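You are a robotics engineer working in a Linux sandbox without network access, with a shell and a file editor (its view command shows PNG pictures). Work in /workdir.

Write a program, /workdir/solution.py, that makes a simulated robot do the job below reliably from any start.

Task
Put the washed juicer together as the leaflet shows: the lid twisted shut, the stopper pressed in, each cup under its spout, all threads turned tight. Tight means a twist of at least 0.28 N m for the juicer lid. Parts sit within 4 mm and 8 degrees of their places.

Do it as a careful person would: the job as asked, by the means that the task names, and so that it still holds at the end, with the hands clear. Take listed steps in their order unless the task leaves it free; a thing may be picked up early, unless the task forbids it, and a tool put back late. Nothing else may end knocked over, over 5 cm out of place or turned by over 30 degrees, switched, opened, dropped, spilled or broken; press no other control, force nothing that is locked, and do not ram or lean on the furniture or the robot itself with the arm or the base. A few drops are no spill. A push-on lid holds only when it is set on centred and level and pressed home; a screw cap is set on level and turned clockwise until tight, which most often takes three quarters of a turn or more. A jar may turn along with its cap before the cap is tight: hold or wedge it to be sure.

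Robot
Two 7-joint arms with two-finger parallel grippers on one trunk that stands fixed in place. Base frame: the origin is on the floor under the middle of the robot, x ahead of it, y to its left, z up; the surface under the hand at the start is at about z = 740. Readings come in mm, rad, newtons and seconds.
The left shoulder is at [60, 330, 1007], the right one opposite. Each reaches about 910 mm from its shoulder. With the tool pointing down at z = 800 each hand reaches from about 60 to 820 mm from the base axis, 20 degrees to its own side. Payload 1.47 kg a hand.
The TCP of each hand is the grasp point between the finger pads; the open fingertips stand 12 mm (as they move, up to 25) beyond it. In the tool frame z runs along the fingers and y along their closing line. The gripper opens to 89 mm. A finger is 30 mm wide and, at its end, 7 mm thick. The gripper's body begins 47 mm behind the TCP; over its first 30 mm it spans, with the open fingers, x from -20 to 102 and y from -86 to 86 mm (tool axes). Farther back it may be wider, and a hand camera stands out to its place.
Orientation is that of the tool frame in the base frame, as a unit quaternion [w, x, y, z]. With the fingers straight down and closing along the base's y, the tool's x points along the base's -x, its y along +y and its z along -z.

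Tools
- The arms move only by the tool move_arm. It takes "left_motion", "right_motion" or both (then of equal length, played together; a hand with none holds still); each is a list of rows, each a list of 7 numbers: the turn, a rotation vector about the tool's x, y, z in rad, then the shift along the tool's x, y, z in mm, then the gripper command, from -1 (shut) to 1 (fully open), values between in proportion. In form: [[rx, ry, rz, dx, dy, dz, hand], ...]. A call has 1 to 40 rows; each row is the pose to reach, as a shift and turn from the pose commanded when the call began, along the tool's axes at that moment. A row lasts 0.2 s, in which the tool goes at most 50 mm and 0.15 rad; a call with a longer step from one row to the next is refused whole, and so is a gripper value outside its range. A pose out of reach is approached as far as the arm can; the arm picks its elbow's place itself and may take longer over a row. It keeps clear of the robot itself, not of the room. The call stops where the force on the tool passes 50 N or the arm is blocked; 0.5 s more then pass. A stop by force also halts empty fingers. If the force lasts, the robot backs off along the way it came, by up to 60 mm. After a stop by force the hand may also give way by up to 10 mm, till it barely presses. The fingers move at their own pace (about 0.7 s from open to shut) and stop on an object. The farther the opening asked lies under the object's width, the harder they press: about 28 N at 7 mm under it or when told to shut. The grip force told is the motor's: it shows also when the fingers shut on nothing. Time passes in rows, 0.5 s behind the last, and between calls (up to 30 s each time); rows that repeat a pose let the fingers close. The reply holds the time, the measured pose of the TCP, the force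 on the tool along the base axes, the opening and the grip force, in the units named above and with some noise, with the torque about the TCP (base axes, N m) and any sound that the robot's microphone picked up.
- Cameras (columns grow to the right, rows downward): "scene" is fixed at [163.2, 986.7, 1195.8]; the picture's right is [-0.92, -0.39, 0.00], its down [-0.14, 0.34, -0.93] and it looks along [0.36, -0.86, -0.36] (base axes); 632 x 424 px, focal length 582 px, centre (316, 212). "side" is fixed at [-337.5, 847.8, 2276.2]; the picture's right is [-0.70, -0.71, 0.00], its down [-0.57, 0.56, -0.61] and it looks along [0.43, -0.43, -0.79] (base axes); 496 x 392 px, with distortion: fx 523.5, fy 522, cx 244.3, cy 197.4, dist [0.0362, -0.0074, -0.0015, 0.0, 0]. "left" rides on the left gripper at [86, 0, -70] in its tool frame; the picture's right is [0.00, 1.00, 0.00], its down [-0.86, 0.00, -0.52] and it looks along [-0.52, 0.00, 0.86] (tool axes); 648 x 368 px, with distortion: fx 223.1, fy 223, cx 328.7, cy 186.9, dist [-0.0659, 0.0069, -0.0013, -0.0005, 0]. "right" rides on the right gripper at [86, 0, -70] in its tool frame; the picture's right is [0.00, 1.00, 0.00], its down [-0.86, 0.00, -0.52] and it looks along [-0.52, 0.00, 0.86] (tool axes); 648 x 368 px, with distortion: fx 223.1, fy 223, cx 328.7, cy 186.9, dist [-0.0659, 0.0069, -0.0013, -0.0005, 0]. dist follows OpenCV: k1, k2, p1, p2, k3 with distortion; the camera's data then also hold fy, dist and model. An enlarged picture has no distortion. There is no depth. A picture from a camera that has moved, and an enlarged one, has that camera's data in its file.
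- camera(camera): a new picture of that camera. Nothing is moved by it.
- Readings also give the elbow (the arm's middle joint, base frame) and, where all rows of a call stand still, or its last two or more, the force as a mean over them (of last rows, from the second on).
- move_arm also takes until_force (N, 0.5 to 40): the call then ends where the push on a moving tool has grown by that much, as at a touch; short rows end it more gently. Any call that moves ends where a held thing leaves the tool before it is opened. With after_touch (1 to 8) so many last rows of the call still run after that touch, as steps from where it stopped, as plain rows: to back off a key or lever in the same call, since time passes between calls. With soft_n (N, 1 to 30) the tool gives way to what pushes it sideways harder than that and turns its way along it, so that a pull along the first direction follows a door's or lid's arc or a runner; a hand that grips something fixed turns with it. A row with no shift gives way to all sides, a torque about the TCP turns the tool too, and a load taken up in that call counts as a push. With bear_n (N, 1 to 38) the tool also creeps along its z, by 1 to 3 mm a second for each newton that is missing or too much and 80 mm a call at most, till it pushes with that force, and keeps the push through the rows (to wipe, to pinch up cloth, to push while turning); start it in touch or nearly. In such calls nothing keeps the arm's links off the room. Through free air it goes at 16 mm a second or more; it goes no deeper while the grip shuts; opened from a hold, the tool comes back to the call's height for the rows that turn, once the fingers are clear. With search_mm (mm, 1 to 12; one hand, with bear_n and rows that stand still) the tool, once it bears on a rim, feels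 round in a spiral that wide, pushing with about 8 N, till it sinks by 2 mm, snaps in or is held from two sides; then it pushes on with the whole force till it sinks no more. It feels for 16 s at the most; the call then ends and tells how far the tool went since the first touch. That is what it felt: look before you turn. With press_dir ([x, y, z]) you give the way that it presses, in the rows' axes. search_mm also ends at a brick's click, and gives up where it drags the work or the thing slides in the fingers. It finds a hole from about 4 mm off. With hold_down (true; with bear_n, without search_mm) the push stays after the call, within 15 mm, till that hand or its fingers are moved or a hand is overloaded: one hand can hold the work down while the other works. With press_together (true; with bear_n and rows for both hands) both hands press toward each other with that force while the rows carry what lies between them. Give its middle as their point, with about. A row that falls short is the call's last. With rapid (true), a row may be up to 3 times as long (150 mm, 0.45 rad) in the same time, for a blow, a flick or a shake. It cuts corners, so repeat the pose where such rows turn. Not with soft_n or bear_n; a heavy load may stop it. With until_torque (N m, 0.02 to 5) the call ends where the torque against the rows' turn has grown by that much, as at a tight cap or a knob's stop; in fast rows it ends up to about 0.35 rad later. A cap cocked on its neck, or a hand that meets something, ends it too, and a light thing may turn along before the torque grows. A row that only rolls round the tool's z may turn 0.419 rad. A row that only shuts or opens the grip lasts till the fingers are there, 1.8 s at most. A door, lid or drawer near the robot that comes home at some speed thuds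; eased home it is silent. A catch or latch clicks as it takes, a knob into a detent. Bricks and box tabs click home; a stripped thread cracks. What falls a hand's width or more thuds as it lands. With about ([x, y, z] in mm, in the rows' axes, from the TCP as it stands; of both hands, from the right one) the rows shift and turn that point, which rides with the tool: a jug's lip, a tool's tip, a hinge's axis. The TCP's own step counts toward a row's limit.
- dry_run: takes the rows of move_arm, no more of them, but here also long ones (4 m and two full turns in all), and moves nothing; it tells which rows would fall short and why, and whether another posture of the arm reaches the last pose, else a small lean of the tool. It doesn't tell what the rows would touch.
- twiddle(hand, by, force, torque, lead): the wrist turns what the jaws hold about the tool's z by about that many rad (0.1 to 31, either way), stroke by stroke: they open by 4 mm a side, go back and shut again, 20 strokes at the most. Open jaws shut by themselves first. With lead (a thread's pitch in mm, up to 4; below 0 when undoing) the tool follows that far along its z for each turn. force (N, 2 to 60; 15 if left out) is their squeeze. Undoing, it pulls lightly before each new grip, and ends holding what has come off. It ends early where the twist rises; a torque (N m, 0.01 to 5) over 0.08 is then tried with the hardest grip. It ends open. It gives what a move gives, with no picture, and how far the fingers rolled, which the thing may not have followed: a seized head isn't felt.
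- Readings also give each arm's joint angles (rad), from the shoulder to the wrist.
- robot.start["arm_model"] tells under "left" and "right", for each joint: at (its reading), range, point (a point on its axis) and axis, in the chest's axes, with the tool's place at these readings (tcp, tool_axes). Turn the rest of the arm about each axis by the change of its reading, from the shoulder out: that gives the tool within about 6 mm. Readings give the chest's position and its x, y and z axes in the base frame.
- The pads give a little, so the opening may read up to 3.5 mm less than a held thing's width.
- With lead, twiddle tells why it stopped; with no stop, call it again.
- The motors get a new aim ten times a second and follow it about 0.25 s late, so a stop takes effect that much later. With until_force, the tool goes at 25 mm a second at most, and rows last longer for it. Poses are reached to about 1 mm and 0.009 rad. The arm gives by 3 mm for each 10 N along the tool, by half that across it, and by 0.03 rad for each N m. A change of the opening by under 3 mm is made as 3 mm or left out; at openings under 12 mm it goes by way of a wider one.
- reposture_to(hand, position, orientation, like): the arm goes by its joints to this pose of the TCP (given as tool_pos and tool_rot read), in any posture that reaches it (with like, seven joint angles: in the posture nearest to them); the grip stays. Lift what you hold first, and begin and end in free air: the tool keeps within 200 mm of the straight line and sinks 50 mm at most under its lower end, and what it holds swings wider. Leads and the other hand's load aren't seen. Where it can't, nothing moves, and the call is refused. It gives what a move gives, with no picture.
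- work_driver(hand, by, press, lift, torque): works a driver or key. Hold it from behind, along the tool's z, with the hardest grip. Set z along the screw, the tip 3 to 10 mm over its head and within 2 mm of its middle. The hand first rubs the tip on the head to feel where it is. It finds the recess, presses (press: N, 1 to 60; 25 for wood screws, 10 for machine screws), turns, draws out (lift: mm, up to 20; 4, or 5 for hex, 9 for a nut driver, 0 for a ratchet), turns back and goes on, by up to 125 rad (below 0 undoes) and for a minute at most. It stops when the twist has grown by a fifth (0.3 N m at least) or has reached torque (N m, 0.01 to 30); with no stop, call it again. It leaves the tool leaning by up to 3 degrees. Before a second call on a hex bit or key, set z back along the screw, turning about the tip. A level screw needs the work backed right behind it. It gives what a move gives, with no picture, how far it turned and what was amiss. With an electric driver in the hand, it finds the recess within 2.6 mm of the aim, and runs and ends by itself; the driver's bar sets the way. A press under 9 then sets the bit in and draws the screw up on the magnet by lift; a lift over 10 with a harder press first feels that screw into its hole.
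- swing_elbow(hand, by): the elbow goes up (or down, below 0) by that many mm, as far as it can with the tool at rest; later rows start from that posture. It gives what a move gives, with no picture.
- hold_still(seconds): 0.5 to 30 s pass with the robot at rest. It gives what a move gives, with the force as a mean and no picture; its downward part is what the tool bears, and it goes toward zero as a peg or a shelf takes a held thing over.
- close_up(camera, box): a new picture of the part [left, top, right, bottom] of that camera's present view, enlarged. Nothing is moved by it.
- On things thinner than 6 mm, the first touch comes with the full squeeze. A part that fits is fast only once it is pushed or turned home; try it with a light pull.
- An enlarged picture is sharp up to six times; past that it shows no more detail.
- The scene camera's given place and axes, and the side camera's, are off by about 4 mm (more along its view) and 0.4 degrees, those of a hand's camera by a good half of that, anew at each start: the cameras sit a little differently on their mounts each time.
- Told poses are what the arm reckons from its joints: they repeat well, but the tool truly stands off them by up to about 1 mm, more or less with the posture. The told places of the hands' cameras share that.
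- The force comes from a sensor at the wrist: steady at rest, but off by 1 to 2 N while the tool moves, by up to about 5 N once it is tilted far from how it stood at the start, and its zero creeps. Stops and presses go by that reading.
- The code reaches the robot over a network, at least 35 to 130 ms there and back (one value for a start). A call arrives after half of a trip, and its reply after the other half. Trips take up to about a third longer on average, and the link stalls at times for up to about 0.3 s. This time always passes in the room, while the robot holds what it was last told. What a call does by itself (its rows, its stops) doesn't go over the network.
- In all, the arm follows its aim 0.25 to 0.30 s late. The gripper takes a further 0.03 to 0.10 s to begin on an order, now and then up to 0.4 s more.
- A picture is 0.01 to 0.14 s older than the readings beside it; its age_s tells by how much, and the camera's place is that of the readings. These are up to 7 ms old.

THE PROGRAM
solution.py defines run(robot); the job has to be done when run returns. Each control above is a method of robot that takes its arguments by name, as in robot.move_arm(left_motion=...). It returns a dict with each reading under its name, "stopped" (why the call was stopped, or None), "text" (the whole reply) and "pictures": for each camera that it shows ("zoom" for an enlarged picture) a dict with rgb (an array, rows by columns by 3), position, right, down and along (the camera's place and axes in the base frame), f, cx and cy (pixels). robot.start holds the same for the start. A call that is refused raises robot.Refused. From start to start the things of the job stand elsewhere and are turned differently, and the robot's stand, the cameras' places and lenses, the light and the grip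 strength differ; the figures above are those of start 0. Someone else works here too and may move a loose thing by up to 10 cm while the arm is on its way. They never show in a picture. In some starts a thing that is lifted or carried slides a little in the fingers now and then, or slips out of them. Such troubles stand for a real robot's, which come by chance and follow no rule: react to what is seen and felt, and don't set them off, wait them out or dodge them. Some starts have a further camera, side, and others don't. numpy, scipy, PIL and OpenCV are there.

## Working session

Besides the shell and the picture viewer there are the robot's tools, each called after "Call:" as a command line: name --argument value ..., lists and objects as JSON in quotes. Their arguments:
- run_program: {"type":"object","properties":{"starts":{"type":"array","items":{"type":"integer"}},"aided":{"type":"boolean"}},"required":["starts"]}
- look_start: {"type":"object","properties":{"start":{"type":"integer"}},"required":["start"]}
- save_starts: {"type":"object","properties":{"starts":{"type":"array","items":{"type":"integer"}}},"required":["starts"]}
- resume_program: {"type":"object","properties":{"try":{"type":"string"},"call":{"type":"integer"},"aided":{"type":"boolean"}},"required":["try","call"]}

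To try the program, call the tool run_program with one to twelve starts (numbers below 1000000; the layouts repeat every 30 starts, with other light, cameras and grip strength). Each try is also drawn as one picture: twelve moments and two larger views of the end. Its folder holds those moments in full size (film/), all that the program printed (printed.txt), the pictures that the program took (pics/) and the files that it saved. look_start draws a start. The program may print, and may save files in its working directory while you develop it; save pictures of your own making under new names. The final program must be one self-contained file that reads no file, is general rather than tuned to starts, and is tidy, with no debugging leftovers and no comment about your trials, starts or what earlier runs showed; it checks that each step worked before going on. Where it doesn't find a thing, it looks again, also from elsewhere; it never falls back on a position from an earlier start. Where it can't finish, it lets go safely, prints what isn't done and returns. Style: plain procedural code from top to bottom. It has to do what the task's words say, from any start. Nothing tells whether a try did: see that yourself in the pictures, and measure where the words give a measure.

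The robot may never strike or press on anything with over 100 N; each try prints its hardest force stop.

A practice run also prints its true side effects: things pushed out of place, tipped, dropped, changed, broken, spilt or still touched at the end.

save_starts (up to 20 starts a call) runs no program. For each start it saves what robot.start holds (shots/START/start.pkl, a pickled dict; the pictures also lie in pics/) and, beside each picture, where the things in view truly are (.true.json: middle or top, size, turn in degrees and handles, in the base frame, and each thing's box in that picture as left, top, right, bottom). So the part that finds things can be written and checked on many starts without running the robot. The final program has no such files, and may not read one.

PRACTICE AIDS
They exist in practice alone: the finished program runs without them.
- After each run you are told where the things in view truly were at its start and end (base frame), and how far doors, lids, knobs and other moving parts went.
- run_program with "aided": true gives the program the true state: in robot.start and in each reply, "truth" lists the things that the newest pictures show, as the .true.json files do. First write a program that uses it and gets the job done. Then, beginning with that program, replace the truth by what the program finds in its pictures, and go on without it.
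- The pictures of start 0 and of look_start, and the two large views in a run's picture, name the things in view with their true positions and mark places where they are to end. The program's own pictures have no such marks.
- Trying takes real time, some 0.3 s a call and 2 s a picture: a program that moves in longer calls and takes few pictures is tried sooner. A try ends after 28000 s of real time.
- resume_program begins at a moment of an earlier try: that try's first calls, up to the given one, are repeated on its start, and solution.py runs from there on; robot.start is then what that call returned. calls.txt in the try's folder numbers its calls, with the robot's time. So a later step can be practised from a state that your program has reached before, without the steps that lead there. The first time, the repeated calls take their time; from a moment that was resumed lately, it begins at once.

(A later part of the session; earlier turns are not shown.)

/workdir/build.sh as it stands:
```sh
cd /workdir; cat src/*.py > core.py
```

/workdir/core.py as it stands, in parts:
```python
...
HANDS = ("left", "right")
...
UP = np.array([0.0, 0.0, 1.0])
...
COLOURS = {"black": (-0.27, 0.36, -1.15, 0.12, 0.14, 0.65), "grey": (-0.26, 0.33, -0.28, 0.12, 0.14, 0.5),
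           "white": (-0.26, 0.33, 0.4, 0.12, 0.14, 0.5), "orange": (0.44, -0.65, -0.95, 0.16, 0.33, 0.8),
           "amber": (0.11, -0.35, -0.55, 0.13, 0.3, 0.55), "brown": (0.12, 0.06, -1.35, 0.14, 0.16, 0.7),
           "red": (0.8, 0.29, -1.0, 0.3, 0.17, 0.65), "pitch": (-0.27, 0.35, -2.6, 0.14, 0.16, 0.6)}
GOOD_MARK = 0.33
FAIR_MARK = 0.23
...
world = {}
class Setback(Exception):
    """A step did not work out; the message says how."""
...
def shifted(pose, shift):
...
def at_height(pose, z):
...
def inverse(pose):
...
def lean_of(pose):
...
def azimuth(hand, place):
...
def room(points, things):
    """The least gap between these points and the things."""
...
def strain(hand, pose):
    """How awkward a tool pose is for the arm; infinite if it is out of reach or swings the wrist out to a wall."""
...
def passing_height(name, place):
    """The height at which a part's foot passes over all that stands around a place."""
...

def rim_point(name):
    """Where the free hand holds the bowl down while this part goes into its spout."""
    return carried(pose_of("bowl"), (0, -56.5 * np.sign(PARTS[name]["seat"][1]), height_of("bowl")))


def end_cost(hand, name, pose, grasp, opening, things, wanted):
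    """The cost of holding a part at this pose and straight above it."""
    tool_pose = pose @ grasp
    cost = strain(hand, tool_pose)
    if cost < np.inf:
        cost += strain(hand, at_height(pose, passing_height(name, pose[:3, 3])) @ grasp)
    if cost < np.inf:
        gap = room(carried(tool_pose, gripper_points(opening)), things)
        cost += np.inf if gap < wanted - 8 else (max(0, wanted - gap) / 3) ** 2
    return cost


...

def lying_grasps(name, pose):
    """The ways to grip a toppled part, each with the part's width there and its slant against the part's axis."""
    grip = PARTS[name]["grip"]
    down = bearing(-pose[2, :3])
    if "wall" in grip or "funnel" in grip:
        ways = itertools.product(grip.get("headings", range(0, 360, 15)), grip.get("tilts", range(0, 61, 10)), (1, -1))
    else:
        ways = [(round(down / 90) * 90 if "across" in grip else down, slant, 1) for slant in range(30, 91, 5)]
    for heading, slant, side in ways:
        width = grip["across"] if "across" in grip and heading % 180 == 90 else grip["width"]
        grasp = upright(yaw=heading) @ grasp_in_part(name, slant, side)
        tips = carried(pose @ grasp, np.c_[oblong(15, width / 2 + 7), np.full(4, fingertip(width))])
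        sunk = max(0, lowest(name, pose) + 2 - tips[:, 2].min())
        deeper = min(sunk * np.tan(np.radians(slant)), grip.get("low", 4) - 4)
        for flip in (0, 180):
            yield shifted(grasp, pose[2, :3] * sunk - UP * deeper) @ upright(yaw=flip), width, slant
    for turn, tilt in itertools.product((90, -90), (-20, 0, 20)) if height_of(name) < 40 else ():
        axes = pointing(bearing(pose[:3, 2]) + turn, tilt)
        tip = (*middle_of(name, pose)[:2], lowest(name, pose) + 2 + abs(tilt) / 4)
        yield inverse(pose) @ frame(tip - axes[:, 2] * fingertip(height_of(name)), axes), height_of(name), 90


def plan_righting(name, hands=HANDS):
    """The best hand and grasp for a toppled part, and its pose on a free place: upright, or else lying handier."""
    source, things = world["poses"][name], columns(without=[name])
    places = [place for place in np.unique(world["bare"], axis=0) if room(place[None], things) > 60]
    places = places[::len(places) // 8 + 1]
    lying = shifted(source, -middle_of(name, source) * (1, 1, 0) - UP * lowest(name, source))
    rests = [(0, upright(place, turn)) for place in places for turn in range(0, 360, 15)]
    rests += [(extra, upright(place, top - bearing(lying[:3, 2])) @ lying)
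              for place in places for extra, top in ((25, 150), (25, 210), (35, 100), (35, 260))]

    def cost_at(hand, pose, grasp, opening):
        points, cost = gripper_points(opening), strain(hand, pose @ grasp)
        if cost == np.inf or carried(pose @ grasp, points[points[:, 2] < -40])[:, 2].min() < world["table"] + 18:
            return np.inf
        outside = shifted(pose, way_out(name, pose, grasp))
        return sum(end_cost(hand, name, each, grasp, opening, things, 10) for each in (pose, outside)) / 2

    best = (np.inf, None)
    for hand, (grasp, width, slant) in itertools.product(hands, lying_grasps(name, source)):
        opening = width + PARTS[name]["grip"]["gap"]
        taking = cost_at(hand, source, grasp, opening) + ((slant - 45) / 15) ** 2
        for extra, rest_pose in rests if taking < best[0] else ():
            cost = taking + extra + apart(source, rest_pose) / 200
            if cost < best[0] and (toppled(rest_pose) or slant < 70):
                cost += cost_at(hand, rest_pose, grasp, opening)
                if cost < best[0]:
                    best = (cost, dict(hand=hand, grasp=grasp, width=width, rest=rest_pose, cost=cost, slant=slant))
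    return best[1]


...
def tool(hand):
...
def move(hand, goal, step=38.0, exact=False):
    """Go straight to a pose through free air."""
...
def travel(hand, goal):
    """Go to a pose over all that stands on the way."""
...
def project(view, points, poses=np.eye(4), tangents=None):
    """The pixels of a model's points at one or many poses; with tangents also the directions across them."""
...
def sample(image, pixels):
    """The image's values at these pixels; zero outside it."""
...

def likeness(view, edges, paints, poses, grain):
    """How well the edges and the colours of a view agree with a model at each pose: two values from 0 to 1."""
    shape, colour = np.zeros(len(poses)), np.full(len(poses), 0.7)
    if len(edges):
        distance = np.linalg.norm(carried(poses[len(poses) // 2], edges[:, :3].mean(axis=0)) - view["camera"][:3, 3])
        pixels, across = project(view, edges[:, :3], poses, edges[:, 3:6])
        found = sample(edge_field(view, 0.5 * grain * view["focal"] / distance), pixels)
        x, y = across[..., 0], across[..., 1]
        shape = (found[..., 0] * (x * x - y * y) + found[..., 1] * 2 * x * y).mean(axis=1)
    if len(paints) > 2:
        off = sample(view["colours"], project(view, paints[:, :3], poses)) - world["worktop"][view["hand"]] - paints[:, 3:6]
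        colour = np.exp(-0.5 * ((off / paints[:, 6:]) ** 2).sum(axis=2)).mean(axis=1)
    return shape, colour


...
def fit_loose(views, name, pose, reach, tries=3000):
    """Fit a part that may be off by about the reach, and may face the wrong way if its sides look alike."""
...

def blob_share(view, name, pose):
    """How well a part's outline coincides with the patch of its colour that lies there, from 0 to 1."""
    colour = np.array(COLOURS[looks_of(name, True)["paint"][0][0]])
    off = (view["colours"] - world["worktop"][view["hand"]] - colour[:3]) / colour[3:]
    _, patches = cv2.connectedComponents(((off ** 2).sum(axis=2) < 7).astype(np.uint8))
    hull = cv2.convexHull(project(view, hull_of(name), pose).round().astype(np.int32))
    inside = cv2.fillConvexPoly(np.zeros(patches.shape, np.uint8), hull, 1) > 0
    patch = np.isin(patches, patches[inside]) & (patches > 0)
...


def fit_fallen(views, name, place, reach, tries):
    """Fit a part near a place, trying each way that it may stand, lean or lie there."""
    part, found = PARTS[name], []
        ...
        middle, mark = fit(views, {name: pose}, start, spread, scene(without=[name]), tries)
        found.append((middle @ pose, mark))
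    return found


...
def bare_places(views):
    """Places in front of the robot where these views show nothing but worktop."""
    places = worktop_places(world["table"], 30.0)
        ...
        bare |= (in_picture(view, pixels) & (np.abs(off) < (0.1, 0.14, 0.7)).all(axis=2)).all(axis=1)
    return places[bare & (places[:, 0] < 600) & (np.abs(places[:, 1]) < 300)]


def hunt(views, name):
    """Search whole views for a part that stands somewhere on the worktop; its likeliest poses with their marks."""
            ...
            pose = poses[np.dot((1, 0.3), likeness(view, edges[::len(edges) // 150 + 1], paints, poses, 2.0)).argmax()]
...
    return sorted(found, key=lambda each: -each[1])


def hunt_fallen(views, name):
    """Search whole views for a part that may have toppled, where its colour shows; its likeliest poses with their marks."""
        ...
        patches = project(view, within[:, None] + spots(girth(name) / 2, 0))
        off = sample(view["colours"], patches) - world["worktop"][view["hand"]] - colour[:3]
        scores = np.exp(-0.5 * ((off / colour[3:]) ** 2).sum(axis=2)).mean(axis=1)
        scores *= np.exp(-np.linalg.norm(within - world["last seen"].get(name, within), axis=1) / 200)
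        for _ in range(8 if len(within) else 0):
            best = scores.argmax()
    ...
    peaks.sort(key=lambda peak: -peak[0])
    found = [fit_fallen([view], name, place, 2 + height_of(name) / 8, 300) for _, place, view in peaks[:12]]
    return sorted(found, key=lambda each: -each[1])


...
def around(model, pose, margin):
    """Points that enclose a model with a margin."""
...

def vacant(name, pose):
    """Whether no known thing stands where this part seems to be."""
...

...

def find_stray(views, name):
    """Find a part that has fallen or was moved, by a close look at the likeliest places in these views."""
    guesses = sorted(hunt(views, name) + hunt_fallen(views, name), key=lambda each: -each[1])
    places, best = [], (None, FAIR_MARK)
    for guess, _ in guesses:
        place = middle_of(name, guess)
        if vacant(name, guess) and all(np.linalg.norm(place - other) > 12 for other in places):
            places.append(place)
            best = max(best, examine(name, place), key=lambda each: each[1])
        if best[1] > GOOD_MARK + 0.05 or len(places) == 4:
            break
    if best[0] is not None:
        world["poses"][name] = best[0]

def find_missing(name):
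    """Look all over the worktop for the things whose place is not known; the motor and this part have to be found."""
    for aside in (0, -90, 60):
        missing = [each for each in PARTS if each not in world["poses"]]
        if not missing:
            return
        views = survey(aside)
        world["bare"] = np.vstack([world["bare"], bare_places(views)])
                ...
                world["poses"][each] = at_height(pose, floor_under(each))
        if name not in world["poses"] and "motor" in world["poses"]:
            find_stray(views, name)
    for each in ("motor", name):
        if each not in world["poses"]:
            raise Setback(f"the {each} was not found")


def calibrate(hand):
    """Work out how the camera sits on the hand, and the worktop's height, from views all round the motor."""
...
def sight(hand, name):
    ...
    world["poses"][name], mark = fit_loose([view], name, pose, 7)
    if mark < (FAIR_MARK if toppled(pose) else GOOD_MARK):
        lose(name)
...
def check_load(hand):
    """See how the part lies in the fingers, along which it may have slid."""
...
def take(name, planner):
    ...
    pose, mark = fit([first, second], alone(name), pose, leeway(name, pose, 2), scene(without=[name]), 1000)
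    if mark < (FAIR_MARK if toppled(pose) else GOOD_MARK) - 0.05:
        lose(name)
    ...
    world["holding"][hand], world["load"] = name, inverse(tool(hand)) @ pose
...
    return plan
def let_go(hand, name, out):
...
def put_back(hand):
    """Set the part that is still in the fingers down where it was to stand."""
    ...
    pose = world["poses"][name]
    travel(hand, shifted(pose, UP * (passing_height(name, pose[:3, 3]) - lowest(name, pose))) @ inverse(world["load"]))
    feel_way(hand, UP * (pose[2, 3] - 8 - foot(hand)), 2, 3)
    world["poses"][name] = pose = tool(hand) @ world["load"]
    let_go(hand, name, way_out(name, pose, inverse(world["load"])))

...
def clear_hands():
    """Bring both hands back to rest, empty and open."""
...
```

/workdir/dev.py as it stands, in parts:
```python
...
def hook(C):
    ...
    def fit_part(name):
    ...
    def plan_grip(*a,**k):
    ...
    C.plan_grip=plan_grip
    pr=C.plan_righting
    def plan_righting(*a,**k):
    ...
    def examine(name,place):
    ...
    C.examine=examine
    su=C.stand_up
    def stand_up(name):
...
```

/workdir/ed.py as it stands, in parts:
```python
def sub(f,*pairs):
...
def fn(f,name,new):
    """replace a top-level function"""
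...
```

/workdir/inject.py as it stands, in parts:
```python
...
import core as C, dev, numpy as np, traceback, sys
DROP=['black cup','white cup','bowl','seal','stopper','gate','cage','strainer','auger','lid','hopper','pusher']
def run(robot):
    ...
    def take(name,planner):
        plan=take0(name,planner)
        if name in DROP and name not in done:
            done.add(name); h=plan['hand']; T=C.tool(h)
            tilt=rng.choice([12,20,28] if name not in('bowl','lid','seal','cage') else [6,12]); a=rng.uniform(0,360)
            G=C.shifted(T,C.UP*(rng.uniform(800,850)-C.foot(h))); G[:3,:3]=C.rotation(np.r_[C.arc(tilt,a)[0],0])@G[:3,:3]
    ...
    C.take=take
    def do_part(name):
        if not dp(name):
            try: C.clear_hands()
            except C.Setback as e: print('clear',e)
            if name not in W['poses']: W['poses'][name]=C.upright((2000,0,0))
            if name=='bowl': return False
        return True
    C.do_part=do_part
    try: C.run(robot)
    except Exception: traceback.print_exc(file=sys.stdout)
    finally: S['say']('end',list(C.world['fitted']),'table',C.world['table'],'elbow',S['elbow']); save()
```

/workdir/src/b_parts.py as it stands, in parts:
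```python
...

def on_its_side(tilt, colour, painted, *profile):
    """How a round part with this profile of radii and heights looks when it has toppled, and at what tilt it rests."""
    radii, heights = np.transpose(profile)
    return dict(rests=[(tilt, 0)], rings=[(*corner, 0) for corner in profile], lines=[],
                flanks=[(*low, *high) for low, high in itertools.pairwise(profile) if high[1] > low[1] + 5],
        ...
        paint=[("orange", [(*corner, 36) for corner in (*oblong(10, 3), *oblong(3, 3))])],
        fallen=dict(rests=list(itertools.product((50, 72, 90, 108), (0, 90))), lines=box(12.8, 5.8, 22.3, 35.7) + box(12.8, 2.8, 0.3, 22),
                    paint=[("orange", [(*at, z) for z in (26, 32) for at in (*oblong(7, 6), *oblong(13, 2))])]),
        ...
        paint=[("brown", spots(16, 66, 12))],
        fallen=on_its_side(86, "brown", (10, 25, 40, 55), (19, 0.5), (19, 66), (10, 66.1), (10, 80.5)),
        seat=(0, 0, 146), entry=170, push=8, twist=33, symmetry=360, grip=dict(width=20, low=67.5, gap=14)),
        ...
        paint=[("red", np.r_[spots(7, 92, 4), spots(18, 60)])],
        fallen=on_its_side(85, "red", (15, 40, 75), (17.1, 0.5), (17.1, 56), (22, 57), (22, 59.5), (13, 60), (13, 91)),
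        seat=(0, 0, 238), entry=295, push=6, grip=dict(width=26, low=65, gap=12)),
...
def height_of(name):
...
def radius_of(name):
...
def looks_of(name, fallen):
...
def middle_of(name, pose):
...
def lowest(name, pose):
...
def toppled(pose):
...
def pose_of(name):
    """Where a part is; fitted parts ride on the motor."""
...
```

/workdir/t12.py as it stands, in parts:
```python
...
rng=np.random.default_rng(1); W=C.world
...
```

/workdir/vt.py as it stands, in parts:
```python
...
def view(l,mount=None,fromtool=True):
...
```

```bash
cd /workdir && cat > e7.py <<'EOF'
from ed import *
sub('e','''        found.append((middle @ pose, mark))
    return found
''','''        if part["paint"][0][0] == "orange":
            mark *= 0.2 + np.mean([orange_share(view, name, middle @ pose) for view in views])
        found.append((middle @ pose, mark))
    return max(found, key=lambda each: each[1] * (1 + 0.4 * toppled(each[0])))
''','''def blob_share(view, name, pose):
    """How well a part's outline coincides with the patch of its colour that lies there, from 0 to 1."""
    colour = np.array(COLOURS[looks_of(name, True)["paint"][0][0]])
    off = (view["colours"] - world["worktop"][view["hand"]] - colour[:3]) / colour[3:]
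    _, patches = cv2.connectedComponents(((off ** 2).sum(axis=2) < 7).astype(np.uint8))
''','''def orange_share(view, name, pose):
    """How well a small part's outline coincides with the orange patch that lies there, from 0 to 1."""
    match = colour_match(view, view["colours"], np.array(COLOURS["orange"]))
    _, patches = cv2.connectedComponents((match > 0.03).astype(np.uint8))
''','''def likeness(''','''def colour_match(view, seen, wanted):
    """How near colours seen in a view are to the wanted ones with their spreads, from 0 to 1."""
    off = (seen - world["worktop"][view["hand"]] - wanted[..., :3]) / wanted[..., 3:]
    return np.exp(-0.5 * (off ** 2).sum(axis=-1))


def likeness(''','''        off = sample(view["colours"], project(view, paints[:, :3], poses)) - world["worktop"][view["hand"]] - paints[:, 3:6]
        colour = np.exp(-0.5 * ((off / paints[:, 6:]) ** 2).sum(axis=2)).mean(axis=1)
''','''        colour = colour_match(view, sample(view["colours"], project(view, paints[:, :3], poses)), paints[:, 3:]).mean(axis=1)
''','''        off = sample(view["colours"], patches) - world["worktop"][view["hand"]] - colour[:3]
        scores = np.exp(-0.5 * ((off / colour[3:]) ** 2).sum(axis=2)).mean(axis=1)
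        scores *= np.exp(-np.linalg.norm(within - world["last seen"].get(name, within), axis=1) / 200)
''','''        scores = colour_match(view, sample(view["colours"], patches), colour).mean(axis=1) * nearness(name, within)
''','''    found = [fit_fallen([view], name, place, 2 + height_of(name) / 8, 300) for _, place, view in peaks[:12]]
    return sorted(found, key=lambda each: -each[1])''','''    return [fit_fallen([view], name, place, 2 + height_of(name) / 8, 300) for _, place, view in peaks[:6]]''',
'''        found.append(fit_loose([view], name, pose, 2, 200))
    return sorted(found, key=lambda each: -each[1])''','''        found.append(fit_loose([view], name, pose, 2, 200))
    return found''',
'''def hunt_fallen(''','''def nearness(name, places):
    """How likely a lost part is to be at these places, by where it was last seen."""
    return np.exp(-np.linalg.norm((places - world["last seen"].get(name, places))[..., :2], axis=-1) / 200)


def hunt_fallen(''',
'''    """Places in front of the robot where these views show nothing but worktop."""''','''    """Places where these views show nothing but worktop, short of its far right end by the wall."""''',
'''    return places[bare & (places[:, 0] < 600) & (np.abs(places[:, 1]) < 300)]''','''    return places[bare & (places[:, 0] < 620) & (places[:, 1] > min(-300, places[bare, 1].min(initial=0) + 50))]''')
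fn('f','find_stray','''
def find_stray(views, name):
    """Find a part that has fallen or was moved, by a close look at the likeliest places in these views."""
    guesses = [(mark, middle_of(name, pose)) for pose, mark in hunt(views, name) + hunt_fallen(views, name) if vacant(name, pose)]
    examined = []
    for _, place in sorted(guesses, key=lambda guess: -guess[0] * nearness(name, guess[1])):
        if len(examined) < 3 and all(np.linalg.norm(place - other) > 12 for other in examined):
            examined.append(place)
            pose, mark = examine(name, place)
            if mark > least_mark(name, pose):
                world["poses"][name] = pose
                return
''')
sub('f','''def vacant(''','''def least_mark(name, pose):
    """The mark from which a loose part counts as recognised; some show few edges when they lie."""
    return FAIR_MARK - 0.03 if looks_of(name, toppled(pose)).get("faint") else GOOD_MARK


def vacant(''',
'if mark < (FAIR_MARK if toppled(pose) else GOOD_MARK):','if mark < least_mark(name, pose):',
'''    """Look all over the worktop for the things whose place is not known; the motor and this part have to be found."""''',
'''    """Look all over the worktop for the things whose place is not known; tells whether the motor and this part are."""''',
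'''        if not missing:
            return
''','''        if not missing:
            break
''',
'''        if name not in world["poses"] and "motor" in world["poses"]:
            find_stray(views, name)
    for each in ("motor", name):
        if each not in world["poses"]:
            raise Setback(f"the {each} was not found")
''','''        for each in missing:
            if each not in world["poses"] and "motor" in world["poses"] and (each == name or each in world["last seen"]):
                find_stray(views, each)
    return {"motor", name} <= set(world["poses"])
''')
sub('b','fallen=on_its_side(86, "brown", (10, 25, 40, 55), (19, 0.5), (19, 66), (10, 66.1), (10, 80.5)),','fallen=on_its_side(86, "brown", (10, 25, 40, 55), (19, 0.5), (19, 66), (10, 66.1), (10, 80.5), faint=True),',
'(13, 60), (13, 91)),','(13, 60), (13, 91),\n                           faint=True),',
'painted, *profile):','painted, *profile, faint=False):','return dict(rests=[(tilt, 0)], rings','return dict(rests=[(tilt, 0)], faint=faint, rings',
'''(0, 90))), lines''','''(0, 90))), faint=True,\n                    lines''')
sub('c','def lying_grasps(name, pose):\n    """The ways to grip a toppled part,','def loose_grasps(name, pose):\n    """The ways to grip a part however it stands or lies,',
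'''    if "wall" in grip or "funnel" in grip:
        ways =''','''    if "wall" in grip or "funnel" in grip or not toppled(pose):
        ways =''','if height_of(name) < 40 else ():','if height_of(name) < 40 and toppled(pose) else ():',
'lying_grasps','loose_grasps','def plan_righting(name, hands=HANDS):\n    """The best hand and grasp for a toppled part, and its pose on a free place: upright, or else lying handier."""',
'def plan_aside(name, hands=HANDS):\n    """The best hand and grasp to take a part to a bare place, and its pose there: upright, or else lying handier."""',
'''        return sum(end_cost(hand, name, each, grasp, opening, things, 10) for each in (pose, outside)) / 2
''','''        costs = [end_cost(hand, name, each, grasp, opening, things, 10) for each in (pose, outside)]
        return np.mean(costs) + (lean_of(pose @ grasp) / 25) ** 2
''',' + ((slant - 45) / 15) ** 2','',
'for place in places for extra, top in ((25, 150), (25, 210), (35, 100), (35, 260))]','for place in places for extra, top in ((25, 150), (25, 210), (35, 100), (35, 260)) if toppled(source)]',
'places = places[::len(places) // 8 + 1]','places = sorted(places, key=lambda place: np.linalg.norm(place - source[:3, 3]))\n    places = places[::len(places) // 12 + 1]',
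'if room(place[None], things) > 60]','if room(place[None], things) > max(60, radius_of(name) + 10)]')
fn('g','stand_up','''
def set_aside(name):
    """Take a part to a bare place, to stand it up or to get it out of the way."""
    plan = take(name, plan_aside)
    hand, pose = plan["hand"], plan["rest"]
    world["poses"][name] = pose
    travel(hand, lifted(name, pose) @ plan["grasp"])
    if not toppled(pose):
        check_load(hand)
    put_back(hand)


def in_the_way(name):
    """The loose part that stands nearest to this one."""
    loose = set(world["poses"]) - {"motor", name, *world["fitted"]}
    middle = middle_of(name, pose_of(name))
    return min(loose, key=lambda other: np.linalg.norm(middle_of(other, pose_of(other)) - middle) - 2 * radius_of(other), default=name)
''')
sub('c','def rim_point(','''def lifted(name, pose):
    """The part's pose when it is lifted clear of all that stands around."""
    return shifted(pose, UP * (passing_height(name, pose[:3, 3]) - lowest(name, pose)))


def rim_point(''','strain(hand, at_height(pose, passing_height(name, pose[:3, 3])) @ grasp)','strain(hand, lifted(name, pose) @ grasp)')
sub('g','shifted(pose, UP * (passing_height(name, pose[:3, 3]) - lowest(name, pose))) @ inverse','lifted(name, pose) @ inverse',
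'move(hand, shifted(tool(hand), UP * (passing_height(name, pose[:3, 3]) - lowest(name, pose))), step=20)','move(hand, lifted(name, pose) @ inverse(world["load"]), step=20)',
'''    world["poses"][name] = pose = tool(hand) @ world["load"]
    let_go(''','''    let_go(''',
'if mark < (FAIR_MARK if toppled(pose) else GOOD_MARK) - 0.05:','if mark < least_mark(name, pose) - 0.05:')
fn('g','do_part','''
def do_part(name):
    """Fit one part, starting afresh after each setback; tells whether it is done."""
    for attempt in range(10):
        try:
            if attempt or not world["poses"]:
                clear_hands()
            if not find_missing(name):
                print(f"{name}: not found")
                return False
            for hand in HANDS:
                if hand not in world["heights"]:
                    calibrate(hand)
            if not toppled(pose_of(name)) and plan_grip(name):
                fit_part(name)
                return True
            set_aside(name if plan_aside(name) else in_the_way(name))
        except Setback as setback:
            print(f"{name}: {setback}")
    return False
''')
EOF
python e7.py; sh build.sh; sed -i 's/plan_righting/plan_aside/g; s/stand_up/set_aside/g' dev.py t12.py t14.py
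python - <<'EOF'
s=open('/workdir/inject.py').read()
s=s.replace("DROP=['black cup','white cup','bowl','seal','stopper','gate','cage','strainer','auger','lid','hopper','pusher']","DROP=['black cup','white cup','stopper','gate','strainer','auger','hopper','pusher']")
s=s.replace("if name in DROP and name not in done:","if name in DROP and name not in done and planner is C.plan_grip:")
s=s.replace("tilt=rng.choice([12,20,28] if name not in('bowl','lid','seal','cage') else [6,12]); a=rng.uniform(0,360)","tilt=rng.choice([12,20] if name in('stopper','gate','hopper') else [35,42]); a=C.azimuth(h,T[:3,3])-90+rng.uniform(-100,100)")
s=s.replace("if name=='bowl': return False","if name in('bowl','lid','hopper'): return False")
open('/workdir/inject.py','w').write(s)
EOF
timeout 500 python t12.py 0 8 | tail -9
```

```text
black cup {'relay-ok': 4, 'none': 1, 'ok': 3} t 2.6 cost 29.9
white cup {'ok': 3, 'relay-ok': 4, 'none': 1} t 1.7 cost 30.6
stopper {'relay-ok': 6, 'none': 2} t 0.7 cost 29.8
gate {'ok': 25, 'relay-ok': 20, 'relay-relay': 15, 'none': 4} t 1.2 cost 27.2
cage {'ok': 5, 'none': 3} t 1.3 cost 10.5
strainer {'ok': 8} t 5.2 cost 7.3
auger {'ok': 2, 'relay-ok': 5, 'none': 1} t 1.7 cost 30.4
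hopper {'ok': 8} t 2.5 cost 4.9
pusher {'ok': 6, 'relay-ok': 2} t 1.4 cost 8.6
```

Call:
run_program --starts '[0,14,17]' --aided true

```text
start 0: the program ran to its end; ended at 2767 s after 1874 calls; force stops 0; side effects: none; picture: runs/029_start0/film.png
truly, at the start (base frame, mm): juicer motor middle [506.0, 110.0, 825.0], turned -96.0 degrees; black pulp cup middle [330.0, 325.0, 794.0], turned -90.0 degrees; white juice cup middle [336.0, -300.0, 794.0], turned -90.0 degrees; juicing bowl middle [542.0, 417.0, 777.0], turned -90.0 degrees; orange shaft seal middle [456.0, -105.0, 748.0], turned -90.0 degrees; white wiper cage middle [558.0, -132.0, 776.0], turned -90.0 degrees; juicer strainer middle [561.0, -280.0, 782.0], turned -90.0 degrees; brown auger middle [428.0, 347.0, 784.0], turned -90.0 degrees; black hopper middle [355.0, -130.0, 765.0], turned -90.0 degrees; red pusher middle [440.0, -300.0, 790.0], turned -90.0 degrees; orange pulp gate middle [413.0, -227.0, 762.0], turned -90.0 degrees; juicer lid middle [360.0, 480.0, 798.0], turned -90.0 degrees; orange juice stopper middle [446.0, -170.0, 757.0], turned -90.0 degrees; blue tray middle [450.0, 417.0, 746.0], turned -90.0 degrees; green tray middle [458.0, -205.0, 748.0], turned -90.0 degrees
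truly, at the end (base frame, mm): juicer motor middle [506.0, 110.0, 825.0], turned -96.0 degrees; black pulp cup middle [517.0, 214.0, 800.0], turned 102.0 degrees; white juice cup middle [335.0, -261.0, 773.0], turned -159.0 degrees; juicing bowl middle [507.0, 109.0, 898.0], turned -96.0 degrees; orange shaft seal middle [506.0, 109.0, 881.0], turned -48.0 degrees; white wiper cage middle [507.0, 108.0, 909.0], turned -95.0 degrees; juicer strainer middle [466.0, -394.0, 782.0], turned -56.0 degrees; brown auger middle [507.0, 110.0, 927.0], turned -96.0 degrees; black hopper middle [507.0, 110.0, 1034.0], turned -92.0 degrees; red pusher middle [507.0, 111.0, 1024.0], turned -74.0 degrees; orange pulp gate middle [518.0, 207.0, 907.0], turned -96.0 degrees; juicer lid middle [507.0, 109.0, 975.0], turned 50.0 degrees; orange juice stopper middle [500.0, 14.0, 914.0], turned 9.0 degrees; tea towel middle [48.0, -575.0, 999.0], its own corners [[279.0, -573.0, 849.0], [-132.0, -562.0, 803.0], [-191.0, -580.0, 881.0], [233.0, -592.0, 834.0]], 6% lying open; blue tray middle [450.0, 417.0, 746.0], turned -90.0 degrees
black cup: the black cup was dropped on purpose
white cup: the white cup was dropped on purpose
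white cup: not found
stopper: the stopper was dropped on purpose
gate: the gate was dropped on purpose
strainer: the strainer was dropped on purpose
strainer: move_arm was refused: row 1 steps farther than a row can; nothing moved
strainer: move_arm was refused: row 1 steps farther than a row can; nothing moved
strainer: move_arm was refused: row 1 steps farther than a row can; nothing moved
strainer: move_arm was refused: row 1 steps farther than a row can; nothing moved
strainer: move_arm was refused: row 1 steps farther than a row can; nothing moved
strainer: move_arm was refused: row 1 steps farther than a row can; nothing moved
strainer: move_arm was refused: row 1 steps farther than a row can; nothing moved
strainer: move_arm was refused: row 1 steps farther than a row can; nothing moved
strainer: move_arm was refused: row 1 steps farther than a row can; nothing moved
auger: the auger was dropped on purpose
auger: it would not go in
auger: it would not go in
hopper: the hopper was dropped on purpose
pusher: the pusher was dropped on purpose
pusher: the fingers did not close on it
pusher: the fingers did not close on it
Not done: white cup, strainer

start 14: the program ran to its end; ended at 1859 s after 1399 calls; force stops 0; side effects: none; picture: runs/029_start14/film.png
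truly, at the start (base frame, mm): juicer motor middle [553.0, 66.0, 825.0], turned -85.0 degrees; black pulp cup middle [388.0, 283.0, 794.0], turned -90.0 degrees; white juice cup middle [386.0, -350.0, 794.0], turned -90.0 degrees; juicing bowl middle [600.0, 375.0, 777.0], turned -90.0 degrees; orange shaft seal middle [506.0, -155.0, 748.0], turned -90.0 degrees; white wiper cage middle [608.0, -182.0, 776.0], turned -90.0 degrees; juicer strainer middle [611.0, -330.0, 782.0], turned -90.0 degrees; brown auger middle [486.0, 305.0, 784.0], turned -90.0 degrees; black hopper middle [405.0, -180.0, 765.0], turned -90.0 degrees; red pusher middle [490.0, -350.0, 790.0], turned -90.0 degrees; orange pulp gate middle [463.0, -277.0, 762.0], turned -90.0 degrees; juicer lid middle [418.0, 438.0, 798.0], turned -90.0 degrees; orange juice stopper middle [496.0, -220.0, 757.0], turned -90.0 degrees; green tray middle [508.0, -255.0, 748.0], turned -90.0 degrees; blue tray middle [508.0, 375.0, 746.0], turned -90.0 degrees
truly, at the end (base frame, mm): juicer motor middle [553.0, 66.0, 825.0], turned -85.0 degrees; black pulp cup middle [544.0, 170.0, 800.0], turned -144.0 degrees; white juice cup middle [563.0, -38.0, 800.0], turned -22.0 degrees; juicing bowl middle [554.0, 65.0, 898.0], turned -87.0 degrees; orange shaft seal middle [554.0, 66.0, 881.0], turned -53.0 degrees; white wiper cage middle [554.0, 64.0, 909.0], turned -85.0 degrees; juicer strainer middle [555.0, 63.0, 915.0], turned -67.0 degrees; brown auger middle [553.0, 66.0, 927.0], turned 102.0 degrees; black hopper middle [555.0, 64.0, 1034.0], turned -88.0 degrees; red pusher middle [886.0, -351.0, 81.0], turned 128.0 degrees; orange pulp gate middle [498.0, -270.0, 757.0], turned -58.0 degrees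; juicer lid middle [554.0, 65.0, 975.0], turned 62.0 degrees; orange juice stopper middle [560.0, -32.0, 914.0], turned -37.0 degrees; tea towel middle [100.0, -625.0, 999.0], its own corners [[316.0, -619.0, 847.0], [-103.0, -613.0, 833.0], [-112.0, -632.0, 852.0], [295.0, -641.0, 835.0]], 6% lying open
black cup: the black cup was dropped on purpose
white cup: the white cup was dropped on purpose
stopper: the stopper was dropped on purpose
gate: the gate was dropped on purpose
gate: the fingers met something on their way down
gate: the fingers met something on their way down
gate: the fingers met something on their way down
gate: the fingers met something on their way down
gate: the fingers met something on their way down
gate: the fingers met something on their way down
gate: the fingers met something on their way down
gate: the fingers met something on their way down
gate: the fingers met something on their way down
strainer: the strainer was dropped on purpose
auger: the auger was dropped on purpose
auger: the fingers met something on their way down
auger: the fingers met something on their way down
auger: the fingers met something on their way down
auger: the fingers met something on their way down
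auger: the fingers met something on their way down
auger: the fingers met something on their way down
hopper: the hopper was dropped on purpose
pusher: the pusher was dropped on purpose
pusher: not found
Not done: gate, pusher

start 17: the program ran to its end; ended at 9109 s after 5250 calls; force stops 0; side effects: juicer juice cup on the floor; picture: runs/029_start17/film.png
truly, at the start (base frame, mm): juicer motor middle [657.0, 61.0, 825.0], turned -74.0 degrees; black pulp cup middle [488.0, 283.0, 794.0], turned -90.0 degrees; white juice cup middle [486.0, -350.0, 794.0], turned -90.0 degrees; juicing bowl middle [700.0, 375.0, 777.0], turned -90.0 degrees; orange shaft seal middle [606.0, -155.0, 748.0], turned -90.0 degrees; white wiper cage middle [708.0, -182.0, 776.0], turned -90.0 degrees; juicer strainer middle [711.0, -330.0, 782.0], turned -90.0 degrees; brown auger middle [586.0, 305.0, 784.0], turned -90.0 degrees; black hopper middle [505.0, -180.0, 765.0], turned -90.0 degrees; red pusher middle [590.0, -350.0, 790.0], turned -90.0 degrees; orange pulp gate middle [563.0, -277.0, 762.0], turned -90.0 degrees; juicer lid middle [518.0, 438.0, 798.0], turned -90.0 degrees; orange juice stopper middle [596.0, -220.0, 757.0], turned -90.0 degrees; green tray middle [608.0, -255.0, 748.0], turned -90.0 degrees; blue tray middle [608.0, 375.0, 746.0], turned -90.0 degrees
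truly, at the end (base frame, mm): juicer motor middle [656.0, 61.0, 825.0], turned -75.0 degrees; black pulp cup middle [629.0, 162.0, 800.0], turned -108.0 degrees; white juice cup middle [525.0, 116.0, 29.0], turned 23.0 degrees; juicing bowl middle [657.0, 61.0, 898.0], turned -76.0 degrees; orange shaft seal middle [657.0, 61.0, 881.0], turned -74.0 degrees; white wiper cage middle [657.0, 60.0, 909.0], turned -76.0 degrees; juicer strainer middle [704.0, -577.0, 782.0], turned 171.0 degrees; brown auger middle [657.0, 61.0, 927.0], turned -135.0 degrees; black hopper middle [657.0, 61.0, 1034.0], turned -152.0 degrees; red pusher middle [529.0, -460.0, 761.0], turned 67.0 degrees; orange pulp gate middle [631.0, 166.0, 904.0], turned -76.0 degrees; juicer lid middle [657.0, 61.0, 975.0], turned 42.0 degrees; orange juice stopper middle [613.0, -241.0, 755.0], turned -145.0 degrees; tea towel middle [200.0, -625.0, 999.0], its own corners [[416.0, -619.0, 847.0], [-3.0, -613.0, 833.0], [-12.0, -632.0, 852.0], [395.0, -641.0, 835.0]], 6% lying open
black cup: the black cup was dropped on purpose
white cup: the white cup was dropped on purpose
white cup: the white cup slipped out of the fingers
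white cup: not found
stopper: the stopper was dropped on purpose
stopper: the fingers met something on their way down
stopper: the fingers met something on their way down
stopper: the fingers met something on their way down
stopper: the fingers met something on their way down
stopper: the fingers met something on their way down
stopper: the fingers met something on their way down
stopper: the fingers met something on their way down
stopper: the fingers met something on their way down
stopper: the fingers met something on their way down
gate: the gate was dropped on purpose
gate: the gate is not where it was
strainer: the strainer was dropped on purpose
strainer: not found
auger: the auger was dropped on purpose
auger: it was not recognised in the fingers
auger: it would not go in
auger: it would not go in
auger: it would not go in
auger: it would not go in
auger: the auger is not where it was
auger: there is no room to grip it
auger: there is no room to grip it
lid: it would not go in
lid: it would not go in
lid: it would not go in
lid: it would not go in
lid: it would not go in
lid: it would not go in
lid: it would not go in
lid: it would not go in
hopper: the hopper was dropped on purpose
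pusher: the pusher was dropped on purpose
Not done: white cup, stopper, gate, strainer, auger, pusher
```

```bash
cd /workdir; cat > ev2.sh <<'EOF'
for d in /workdir/runs/$1_start*; do echo "== $(basename $d)"; grep -h "EXAMINE\|RIGHTING\|REFUSED\|SETBACK\|leant\|crack\|blocked\|^\[[0-9]*\] end" $d/dev.txt | grep -v "on purpose" | sed -e "s/('true tilt',/T/; s/, 'err', array(/ /; s/\['black cup.*\] table/table/" | awk '/RIGHTING/{k=$3 $4 $6; if(k==last) next; last=k} !/RIGHTING/{last=""} {print}' | cut -c1-140 | head -${2:-45}; done
EOF
sh ev2.sh 029
```

```text
== 029_start0
[116] #6 EXAMINE black cup at [350.8 304.7 796.5] mark 0.17 tilt 93 T 0 [ 35.7, -40.1, -25.1]))
[128] #7 EXAMINE black cup at [228.9 213.  774.1] mark 0.15 tilt 94 T 0 [-102.4, -144.4,  -20.7]))
[140] #8 EXAMINE black cup at [498.9 228.6 773.5] mark 0.21 tilt 89 T 0 [ 176.7, -132.8,  -21.1]))
[168] #9 EXAMINE black cup at [330.2 352.  792.8] mark 0.63 tilt 0 T 0 [-0.1,  0.9, -0.6]))
[234] REFUSED reposture<follow_by_joints<travel reposture_to was refused: it found no way there; nothing moved
[235] follow<follow_by_joints<travel right {} tcp 932.0 F [-0.4 -0.3 -0.7] Tz 0.00 op 67.9 the right forearm leant on something, up to 19 N
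[268] #37 EXAMINE white cup at [ 346.3 -215.6  773.4] mark 0.31 tilt 84 T 59 [ -7.4,   2.9, -19.3]))
[279] #38 EXAMINE white cup at [ 351.3 -232.6  773.3] mark 0.27 tilt 81 T 59 [ -4.3,  -5.5, -22.1]))
[291] #39 EXAMINE white cup at [ 333.2 -212.3  773.2] mark 0.18 tilt 83 T 59 [-14.9,  -0.4, -17.6]))
[320] #40 EXAMINE white cup at [ 348.3 -217.2  773.4] mark 0.31 tilt 85 T 59 [ -8.2,   3. , -19.5]))
[332] #41 EXAMINE white cup at [ 352.1 -240.3  773.7] mark 0.27 tilt 94 T 59 [ -3.3,  -5.5, -19. ]))
[343] #42 EXAMINE white cup at [ 347.9 -187.8  794.3] mark 0.27 tilt 91 T 59 [ -8.4,   2.6, -18.7]))
[369] #43 EXAMINE white cup at [ 347.2 -214.3  774.2] mark 0.29 tilt 96 T 59 [ -7.9,   3.4, -19.1]))
[380] #44 EXAMINE white cup at [ 351.2 -226.3  775.1] mark 0.28 tilt 97 T 59 [ -7. ,   4. , -16.7]))
[394] #45 EXAMINE white cup at [503.7 -60.  793.7] mark 0.11 tilt 90 T 59 [158.4, 180.5, -21.2]))
[535] #80 EXAMINE stopper at [ 434.3 -200.   756.4] mark 0.78 tilt 0 T 180 [ 0.8,  0.3, -5.5]))
[659] #100 EXAMINE gate at [ 453.5 -222.   756.9] mark 0.39 tilt 87 T 90 [-0.5,  0.5,  0.6]))
[659] RIGHTING gate left slant 90 width 36 from -106/20 to 60/20 at [365.6 131.  752.6] relay cost 32.6
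[696] RIGHTING gate right slant 35 width 12 from -20/53 to 90/35 at [350. 110. 740.] upright cost 8.9
[882] #149 EXAMINE strainer at [ 463.8 -391.8  787.2] mark 0.33 tilt 70 T 69 [-0.6, -1.6, -0.4]))
[882] RIGHTING strainer left slant 40 width 4 from -140/38 to -105/40 at [ 350.  -430.   739.6] upright cost 8.0
[893] REFUSED reposture<follow_by_joints<travel reposture_to was refused: it found no way there; nothing moved
[894] REFUSED reposture<follow_by_joints<travel reposture_to was refused: it found no way there; nothing moved
[894] REFUSED follow<follow_by_joints<travel move_arm was refused: row 1 steps farther than a row can; nothing moved
[894] SETBACK set_aside move_arm was refused: row 1 steps farther than a row can; nothing moved
[902] RIGHTING strainer left slant 40 width 4 from -140/38 to -105/40 at [ 350.  -430.   739.6] upright cost 8.0
[913] REFUSED reposture<follow_by_joints<travel reposture_to was refused: it found no way there; nothing moved
[914] REFUSED reposture<follow_by_joints<travel reposture_to was refused: it found no way there; nothing moved
[914] REFUSED follow<follow_by_joints<travel move_arm was refused: row 1 steps farther than a row can; nothing moved
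[914] SETBACK set_aside move_arm was refused: row 1 steps farther than a row can; nothing moved
[922] RIGHTING strainer left slant 40 width 4 from -140/38 to -105/40 at [ 350.  -430.   739.6] upright cost 8.0
[933] REFUSED reposture<follow_by_joints<travel reposture_to was refused: it found no way there; nothing moved
[934] REFUSED reposture<follow_by_joints<travel reposture_to was refused: it found no way there; nothing moved
[934] REFUSED follow<follow_by_joints<travel move_arm was refused: row 1 steps farther than a row can; nothing moved
[934] SETBACK set_aside move_arm was refused: row 1 steps farther than a row can; nothing moved
[942] RIGHTING strainer left slant 40 width 4 from -140/38 to -105/40 at [ 350.  -430.   739.6] upright cost 7.9
[953] REFUSED reposture<follow_by_joints<travel reposture_to was refused: it found no way there; nothing moved
[954] REFUSED reposture<follow_by_joints<travel reposture_to was refused: it found no way there; nothing moved
[954] REFUSED follow<follow_by_joints<travel move_arm was refused: row 1 steps farther than a row can; nothing moved
[954] SETBACK set_aside move_arm was refused: row 1 steps farther than a row can; nothing moved
[962] RIGHTING strainer left slant 40 width 4 from -140/38 to -105/40 at [ 350.  -430.   739.6] upright cost 8.0
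[973] REFUSED reposture<follow_by_joints<travel reposture_to was refused: it found no way there; nothing moved
[974] REFUSED reposture<follow_by_joints<travel reposture_to was refused: it found no way there; nothing moved
[974] REFUSED follow<follow_by_joints<travel move_arm was refused: row 1 steps farther than a row can; nothing moved
[974] SETBACK set_aside move_arm was refused: row 1 steps farther than a row can; nothing moved
== 029_start14
[113] #6 EXAMINE black cup at [430.7 273.  795. ] mark 0.59 tilt 0 T 0 [0.4, 0.3, 0.1]))
[193] #34 EXAMINE white cup at [ 401.3 -335.8  793.5] mark 0.63 tilt 0 T 0 [ 0.7, -0.2, -0.2]))
[364] #94 EXAMINE stopper at [ 471.9 -243.   756.8] mark 0.74 tilt 0 T 180 [ 1.1, -1. , -5.1]))
[483] #112 EXAMINE gate at [ 499.9 -269.2  762.7] mark 0.33 tilt 91 T 90 [ 0.5, -0.4,  0.7]))
[483] RIGHTING gate right slant 90 width 36 from -58/0 to 60/0 at [425.6 -49.  753.2] relay cost 27.7
[498] SETBACK set_aside the fingers met something on their way down
[503] RIGHTING gate right slant 90 width 36 from -60/0 to 60/0 at [425.6 -49.  753.8] relay cost 27.9
[518] SETBACK set_aside the fingers met something on their way down
[523] RIGHTING gate right slant 90 width 36 from -60/0 to 60/0 at [425.6 -49.  753.4] relay cost 27.9
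[538] SETBACK set_aside the fingers met something on their way down
[543] RIGHTING gate right slant 90 width 36 from -59/0 to 60/0 at [425.6 -49.  753.3] relay cost 27.8
[558] SETBACK set_aside the fingers met something on their way down
[563] RIGHTING gate right slant 90 width 36 from -60/0 to 60/0 at [425.6 -49.  753.4] relay cost 27.9
[578] SETBACK set_aside the fingers met something on their way down
[583] RIGHTING gate right slant 90 width 36 from -60/0 to 60/0 at [425.6 -49.  753.6] relay cost 28.0
[598] SETBACK set_aside the fingers met something on their way down
[603] RIGHTING gate right slant 90 width 36 from -60/0 to 60/0 at [425.6 -49.  753.8] relay cost 28.0
[616] SETBACK set_aside the fingers met something on their way down
[621] RIGHTING gate right slant 90 width 36 from -60/0 to 60/0 at [425.6 -49.  753.4] relay cost 27.9
[636] SETBACK set_aside the fingers met something on their way down
[641] RIGHTING gate right slant 90 width 36 from -60/0 to 60/0 at [425.6 -49.  753.2] relay cost 27.9
[656] SETBACK set_aside the fingers met something on their way down
[748] #151 EXAMINE strainer at [ 637.  -323.6  780.6] mark 0.65 tilt 0 T 0 [ 0.1,  0.2, -0.7]))
[840] #171 EXAMINE auger at [614.4 285.  771.6] mark 0.38 tilt 86 T 85 [0.1, 0.3, 0.8]))
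[840] RIGHTING auger left slant 65 width 20 from 19/21 to -90/65 at [410.  20. 740.] upright cost 10.2
[854] SETBACK set_aside the fingers met something on their way down
[861] RIGHTING auger left slant 65 width 20 from 18/20 to -90/65 at [410.  20. 740.] upright cost 10.1
[875] SETBACK set_aside the fingers met something on their way down
[882] RIGHTING auger left slant 65 width 20 from 19/20 to -90/65 at [410.  20. 740.] upright cost 10.1
[896] SETBACK set_aside the fingers met something on their way down
[903] RIGHTING auger left slant 65 width 20 from 18/20 to -90/65 at [410.  20. 740.] upright cost 10.1
[917] SETBACK set_aside the fingers met something on their way down
[924] RIGHTING auger left slant 65 width 20 from 18/21 to -90/65 at [410.  20. 740.] upright cost 10.2
[938] SETBACK set_aside the fingers met something on their way down
[944] RIGHTING auger left slant 65 width 20 from 18/20 to -90/65 at [410.  20. 740.] upright cost 10.0
[958] SETBACK set_aside the fingers met something on their way down
[965] RIGHTING auger left slant 65 width 20 from 19/20 to -90/65 at [410.  20. 740.] upright cost 10.1
[1183] #233 EXAMINE hopper at [ 385.1 -147.9  766. ] mark 0.57 tilt 0 T 0 [ 0.1,  0. , -1. ]))
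[1277] #253 EXAMINE pusher at [476.3  23.4 766.6] mark 0.07 tilt 89 T 85 [-383.3,  388.1,  684. ]))
[1290] #254 EXAMINE pusher at [601.4 124.5 765.7] mark 0.09 tilt 82 T 85 [-290.1,  472.8,  681.8]))
[1303] #255 EXAMINE pusher at [503.4 105.8 789.9] mark 0.06 tilt 87 T 85 [-410.6,  455.7,  685.1]))
[1335] #256 EXAMINE pusher at [494.2  94.2 765.9] mark 0.04 tilt 88 T 85 [-383. ,  430.8,  685.2]))
[1366] #257 EXAMINE pusher at [511.7   4.4 790.4] mark 0.06 tilt 87 T 85 [-380.7,  363.2,  683.2]))
[1382] #258 EXAMINE pusher at [532.4   3.5 766.2] mark 0.10 tilt 83 T 85 [-358.5,  349.2,  687. ]))
[1395] #259 EXAMINE pusher at [493.3  98.8 765.8] mark 0.00 tilt 88 T 85 [-386. ,  453.6,  684.9]))
== 029_start17
[113] #6 EXAMINE black cup at [522.1 276.  793.8] mark 0.63 tilt 0 T 0 [-0.2, -0.8,  1.5]))
[197] #34 EXAMINE white cup at [ 498.4 -330.3  793.1] mark 0.62 tilt 0 T 0 [ 0.5, -0.7, -1.1]))
[213] SETBACK white cup the white cup slipped out of the fingers
[248] #37 EXAMINE white cup at [659.5 -86.7 793.5] mark 0.11 tilt 96 T 90 [ 141.6, -205.1,  744. ]))
[260] #38 EXAMINE white cup at [351.6 -64.9 773.9] mark 0.09 tilt 85 T 90 [-175.8, -163.1,  744.3]))
[292] #39 EXAMINE white cup at [660.6 -69.6 793.6] mark 0.11 tilt 100 T 90 [ 153. , -185.7,  742.8]))
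[322] #40 EXAMINE white cup at [659.9 -97.6 793.5] mark 0.10 tilt 86 T 90 [ 140.4, -206.1,  745.6]))
[333] #41 EXAMINE white cup at [ 352.3 -102.2  774.3] mark 0.11 tilt 86 T 90 [-153. , -213.3,  740.4]))
[473] #75 EXAMINE stopper at [ 616.3 -247.8  756.8] mark 0.47 tilt 91 T 90 [ 0.8, -0.4, -1.9]))
[473] RIGHTING stopper right slant 90 width 26 from 36/0 to -60/0 at [ 601.3 -453.5  751.1] relay cost 26.7
[486] SETBACK set_aside the fingers met something on their way down
[493] RIGHTING stopper right slant 90 width 26 from 34/0 to -60/0 at [ 601.3 -453.5  750.8] relay cost 26.7
[507] SETBACK set_aside the fingers met something on their way down
[514] RIGHTING stopper right slant 90 width 26 from 35/0 to -60/0 at [ 601.2 -453.5  750.4] relay cost 26.7
[528] SETBACK set_aside the fingers met something on their way down
[535] RIGHTING stopper right slant 90 width 26 from 35/0 to -60/0 at [ 601.3 -453.5  750.5] relay cost 26.7
[549] SETBACK set_aside the fingers met something on their way down
[556] RIGHTING stopper right slant 90 width 26 from 35/0 to -60/0 at [ 601.3 -453.5  750.5] relay cost 26.7
[570] SETBACK set_aside the fingers met something on their way down
[577] RIGHTING stopper right slant 90 width 26 from 35/0 to -60/0 at [ 601.3 -453.5  750.6] relay cost 26.7
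[589] SETBACK set_aside the fingers met something on their way down
[596] RIGHTING stopper right slant 90 width 26 from 34/0 to -60/0 at [ 601.3 -453.5  750.8] relay cost 26.6
[610] SETBACK set_aside the fingers met something on their way down
[617] RIGHTING stopper right slant 90 width 26 from 34/0 to -60/0 at [ 601.3 -453.5  750.8] relay cost 26.6
[631] SETBACK set_aside the fingers met something on their way down
[638] RIGHTING stopper right slant 90 width 26 from 34/0 to -60/0 at [ 601.3 -453.5  750.8] relay cost 26.6
[652] SETBACK set_aside the fingers met something on their way down
[714] #96 EXAMINE gate at [ 565.3 -288.5  763.4] mark 0.61 tilt 0 T 0 [ 0.4, -0.8, -0.5]))
[799] SETBACK gate the gate is not where it was
[834] #133 EXAMINE gate at [611.7  37.2 760.2] mark 0.33 tilt 86 T 19 [   0.3, -129.2, -144.5]))
[834] RIGHTING none gate
[834] RIGHTING cage right slant 0 width 5 from 29/0 to 45/0 at [530. -40. 740.] upright cost 1.2
[868] RIGHTING none gate
[868] RIGHTING cage left slant 0 width 5 from -45/0 to -45/0 at [530. -40. 740.] upright cost 0.0
[895] RIGHTING none gate
[895] RIGHTING cage left slant 0 width 5 from -45/0 to -45/0 at [530.  -40.  739.8] upright cost 0.0
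[920] RIGHTING none gate
[920] RIGHTING cage left slant 0 width 5 from -45/0 to -45/0 at [530.  -40.  739.8] upright cost 0.0
[948] RIGHTING none gate
[948] RIGHTING cage left slant 0 width 5 from -45/0 to -45/0 at [530.  -40.  739.8] upright cost 0.0
[975] RIGHTING none gate
[975] RIGHTING cage left slant 0 width 5 from -45/0 to -45/0 at [530.  -40.  739.8] upright cost 0.0
[1002] RIGHTING none gate
[1002] RIGHTING cage left slant 0 width 5 from -45/0 to -45/0 at [530.  -40.  739.8] upright cost 0.0
[1029] RIGHTING none gate
```

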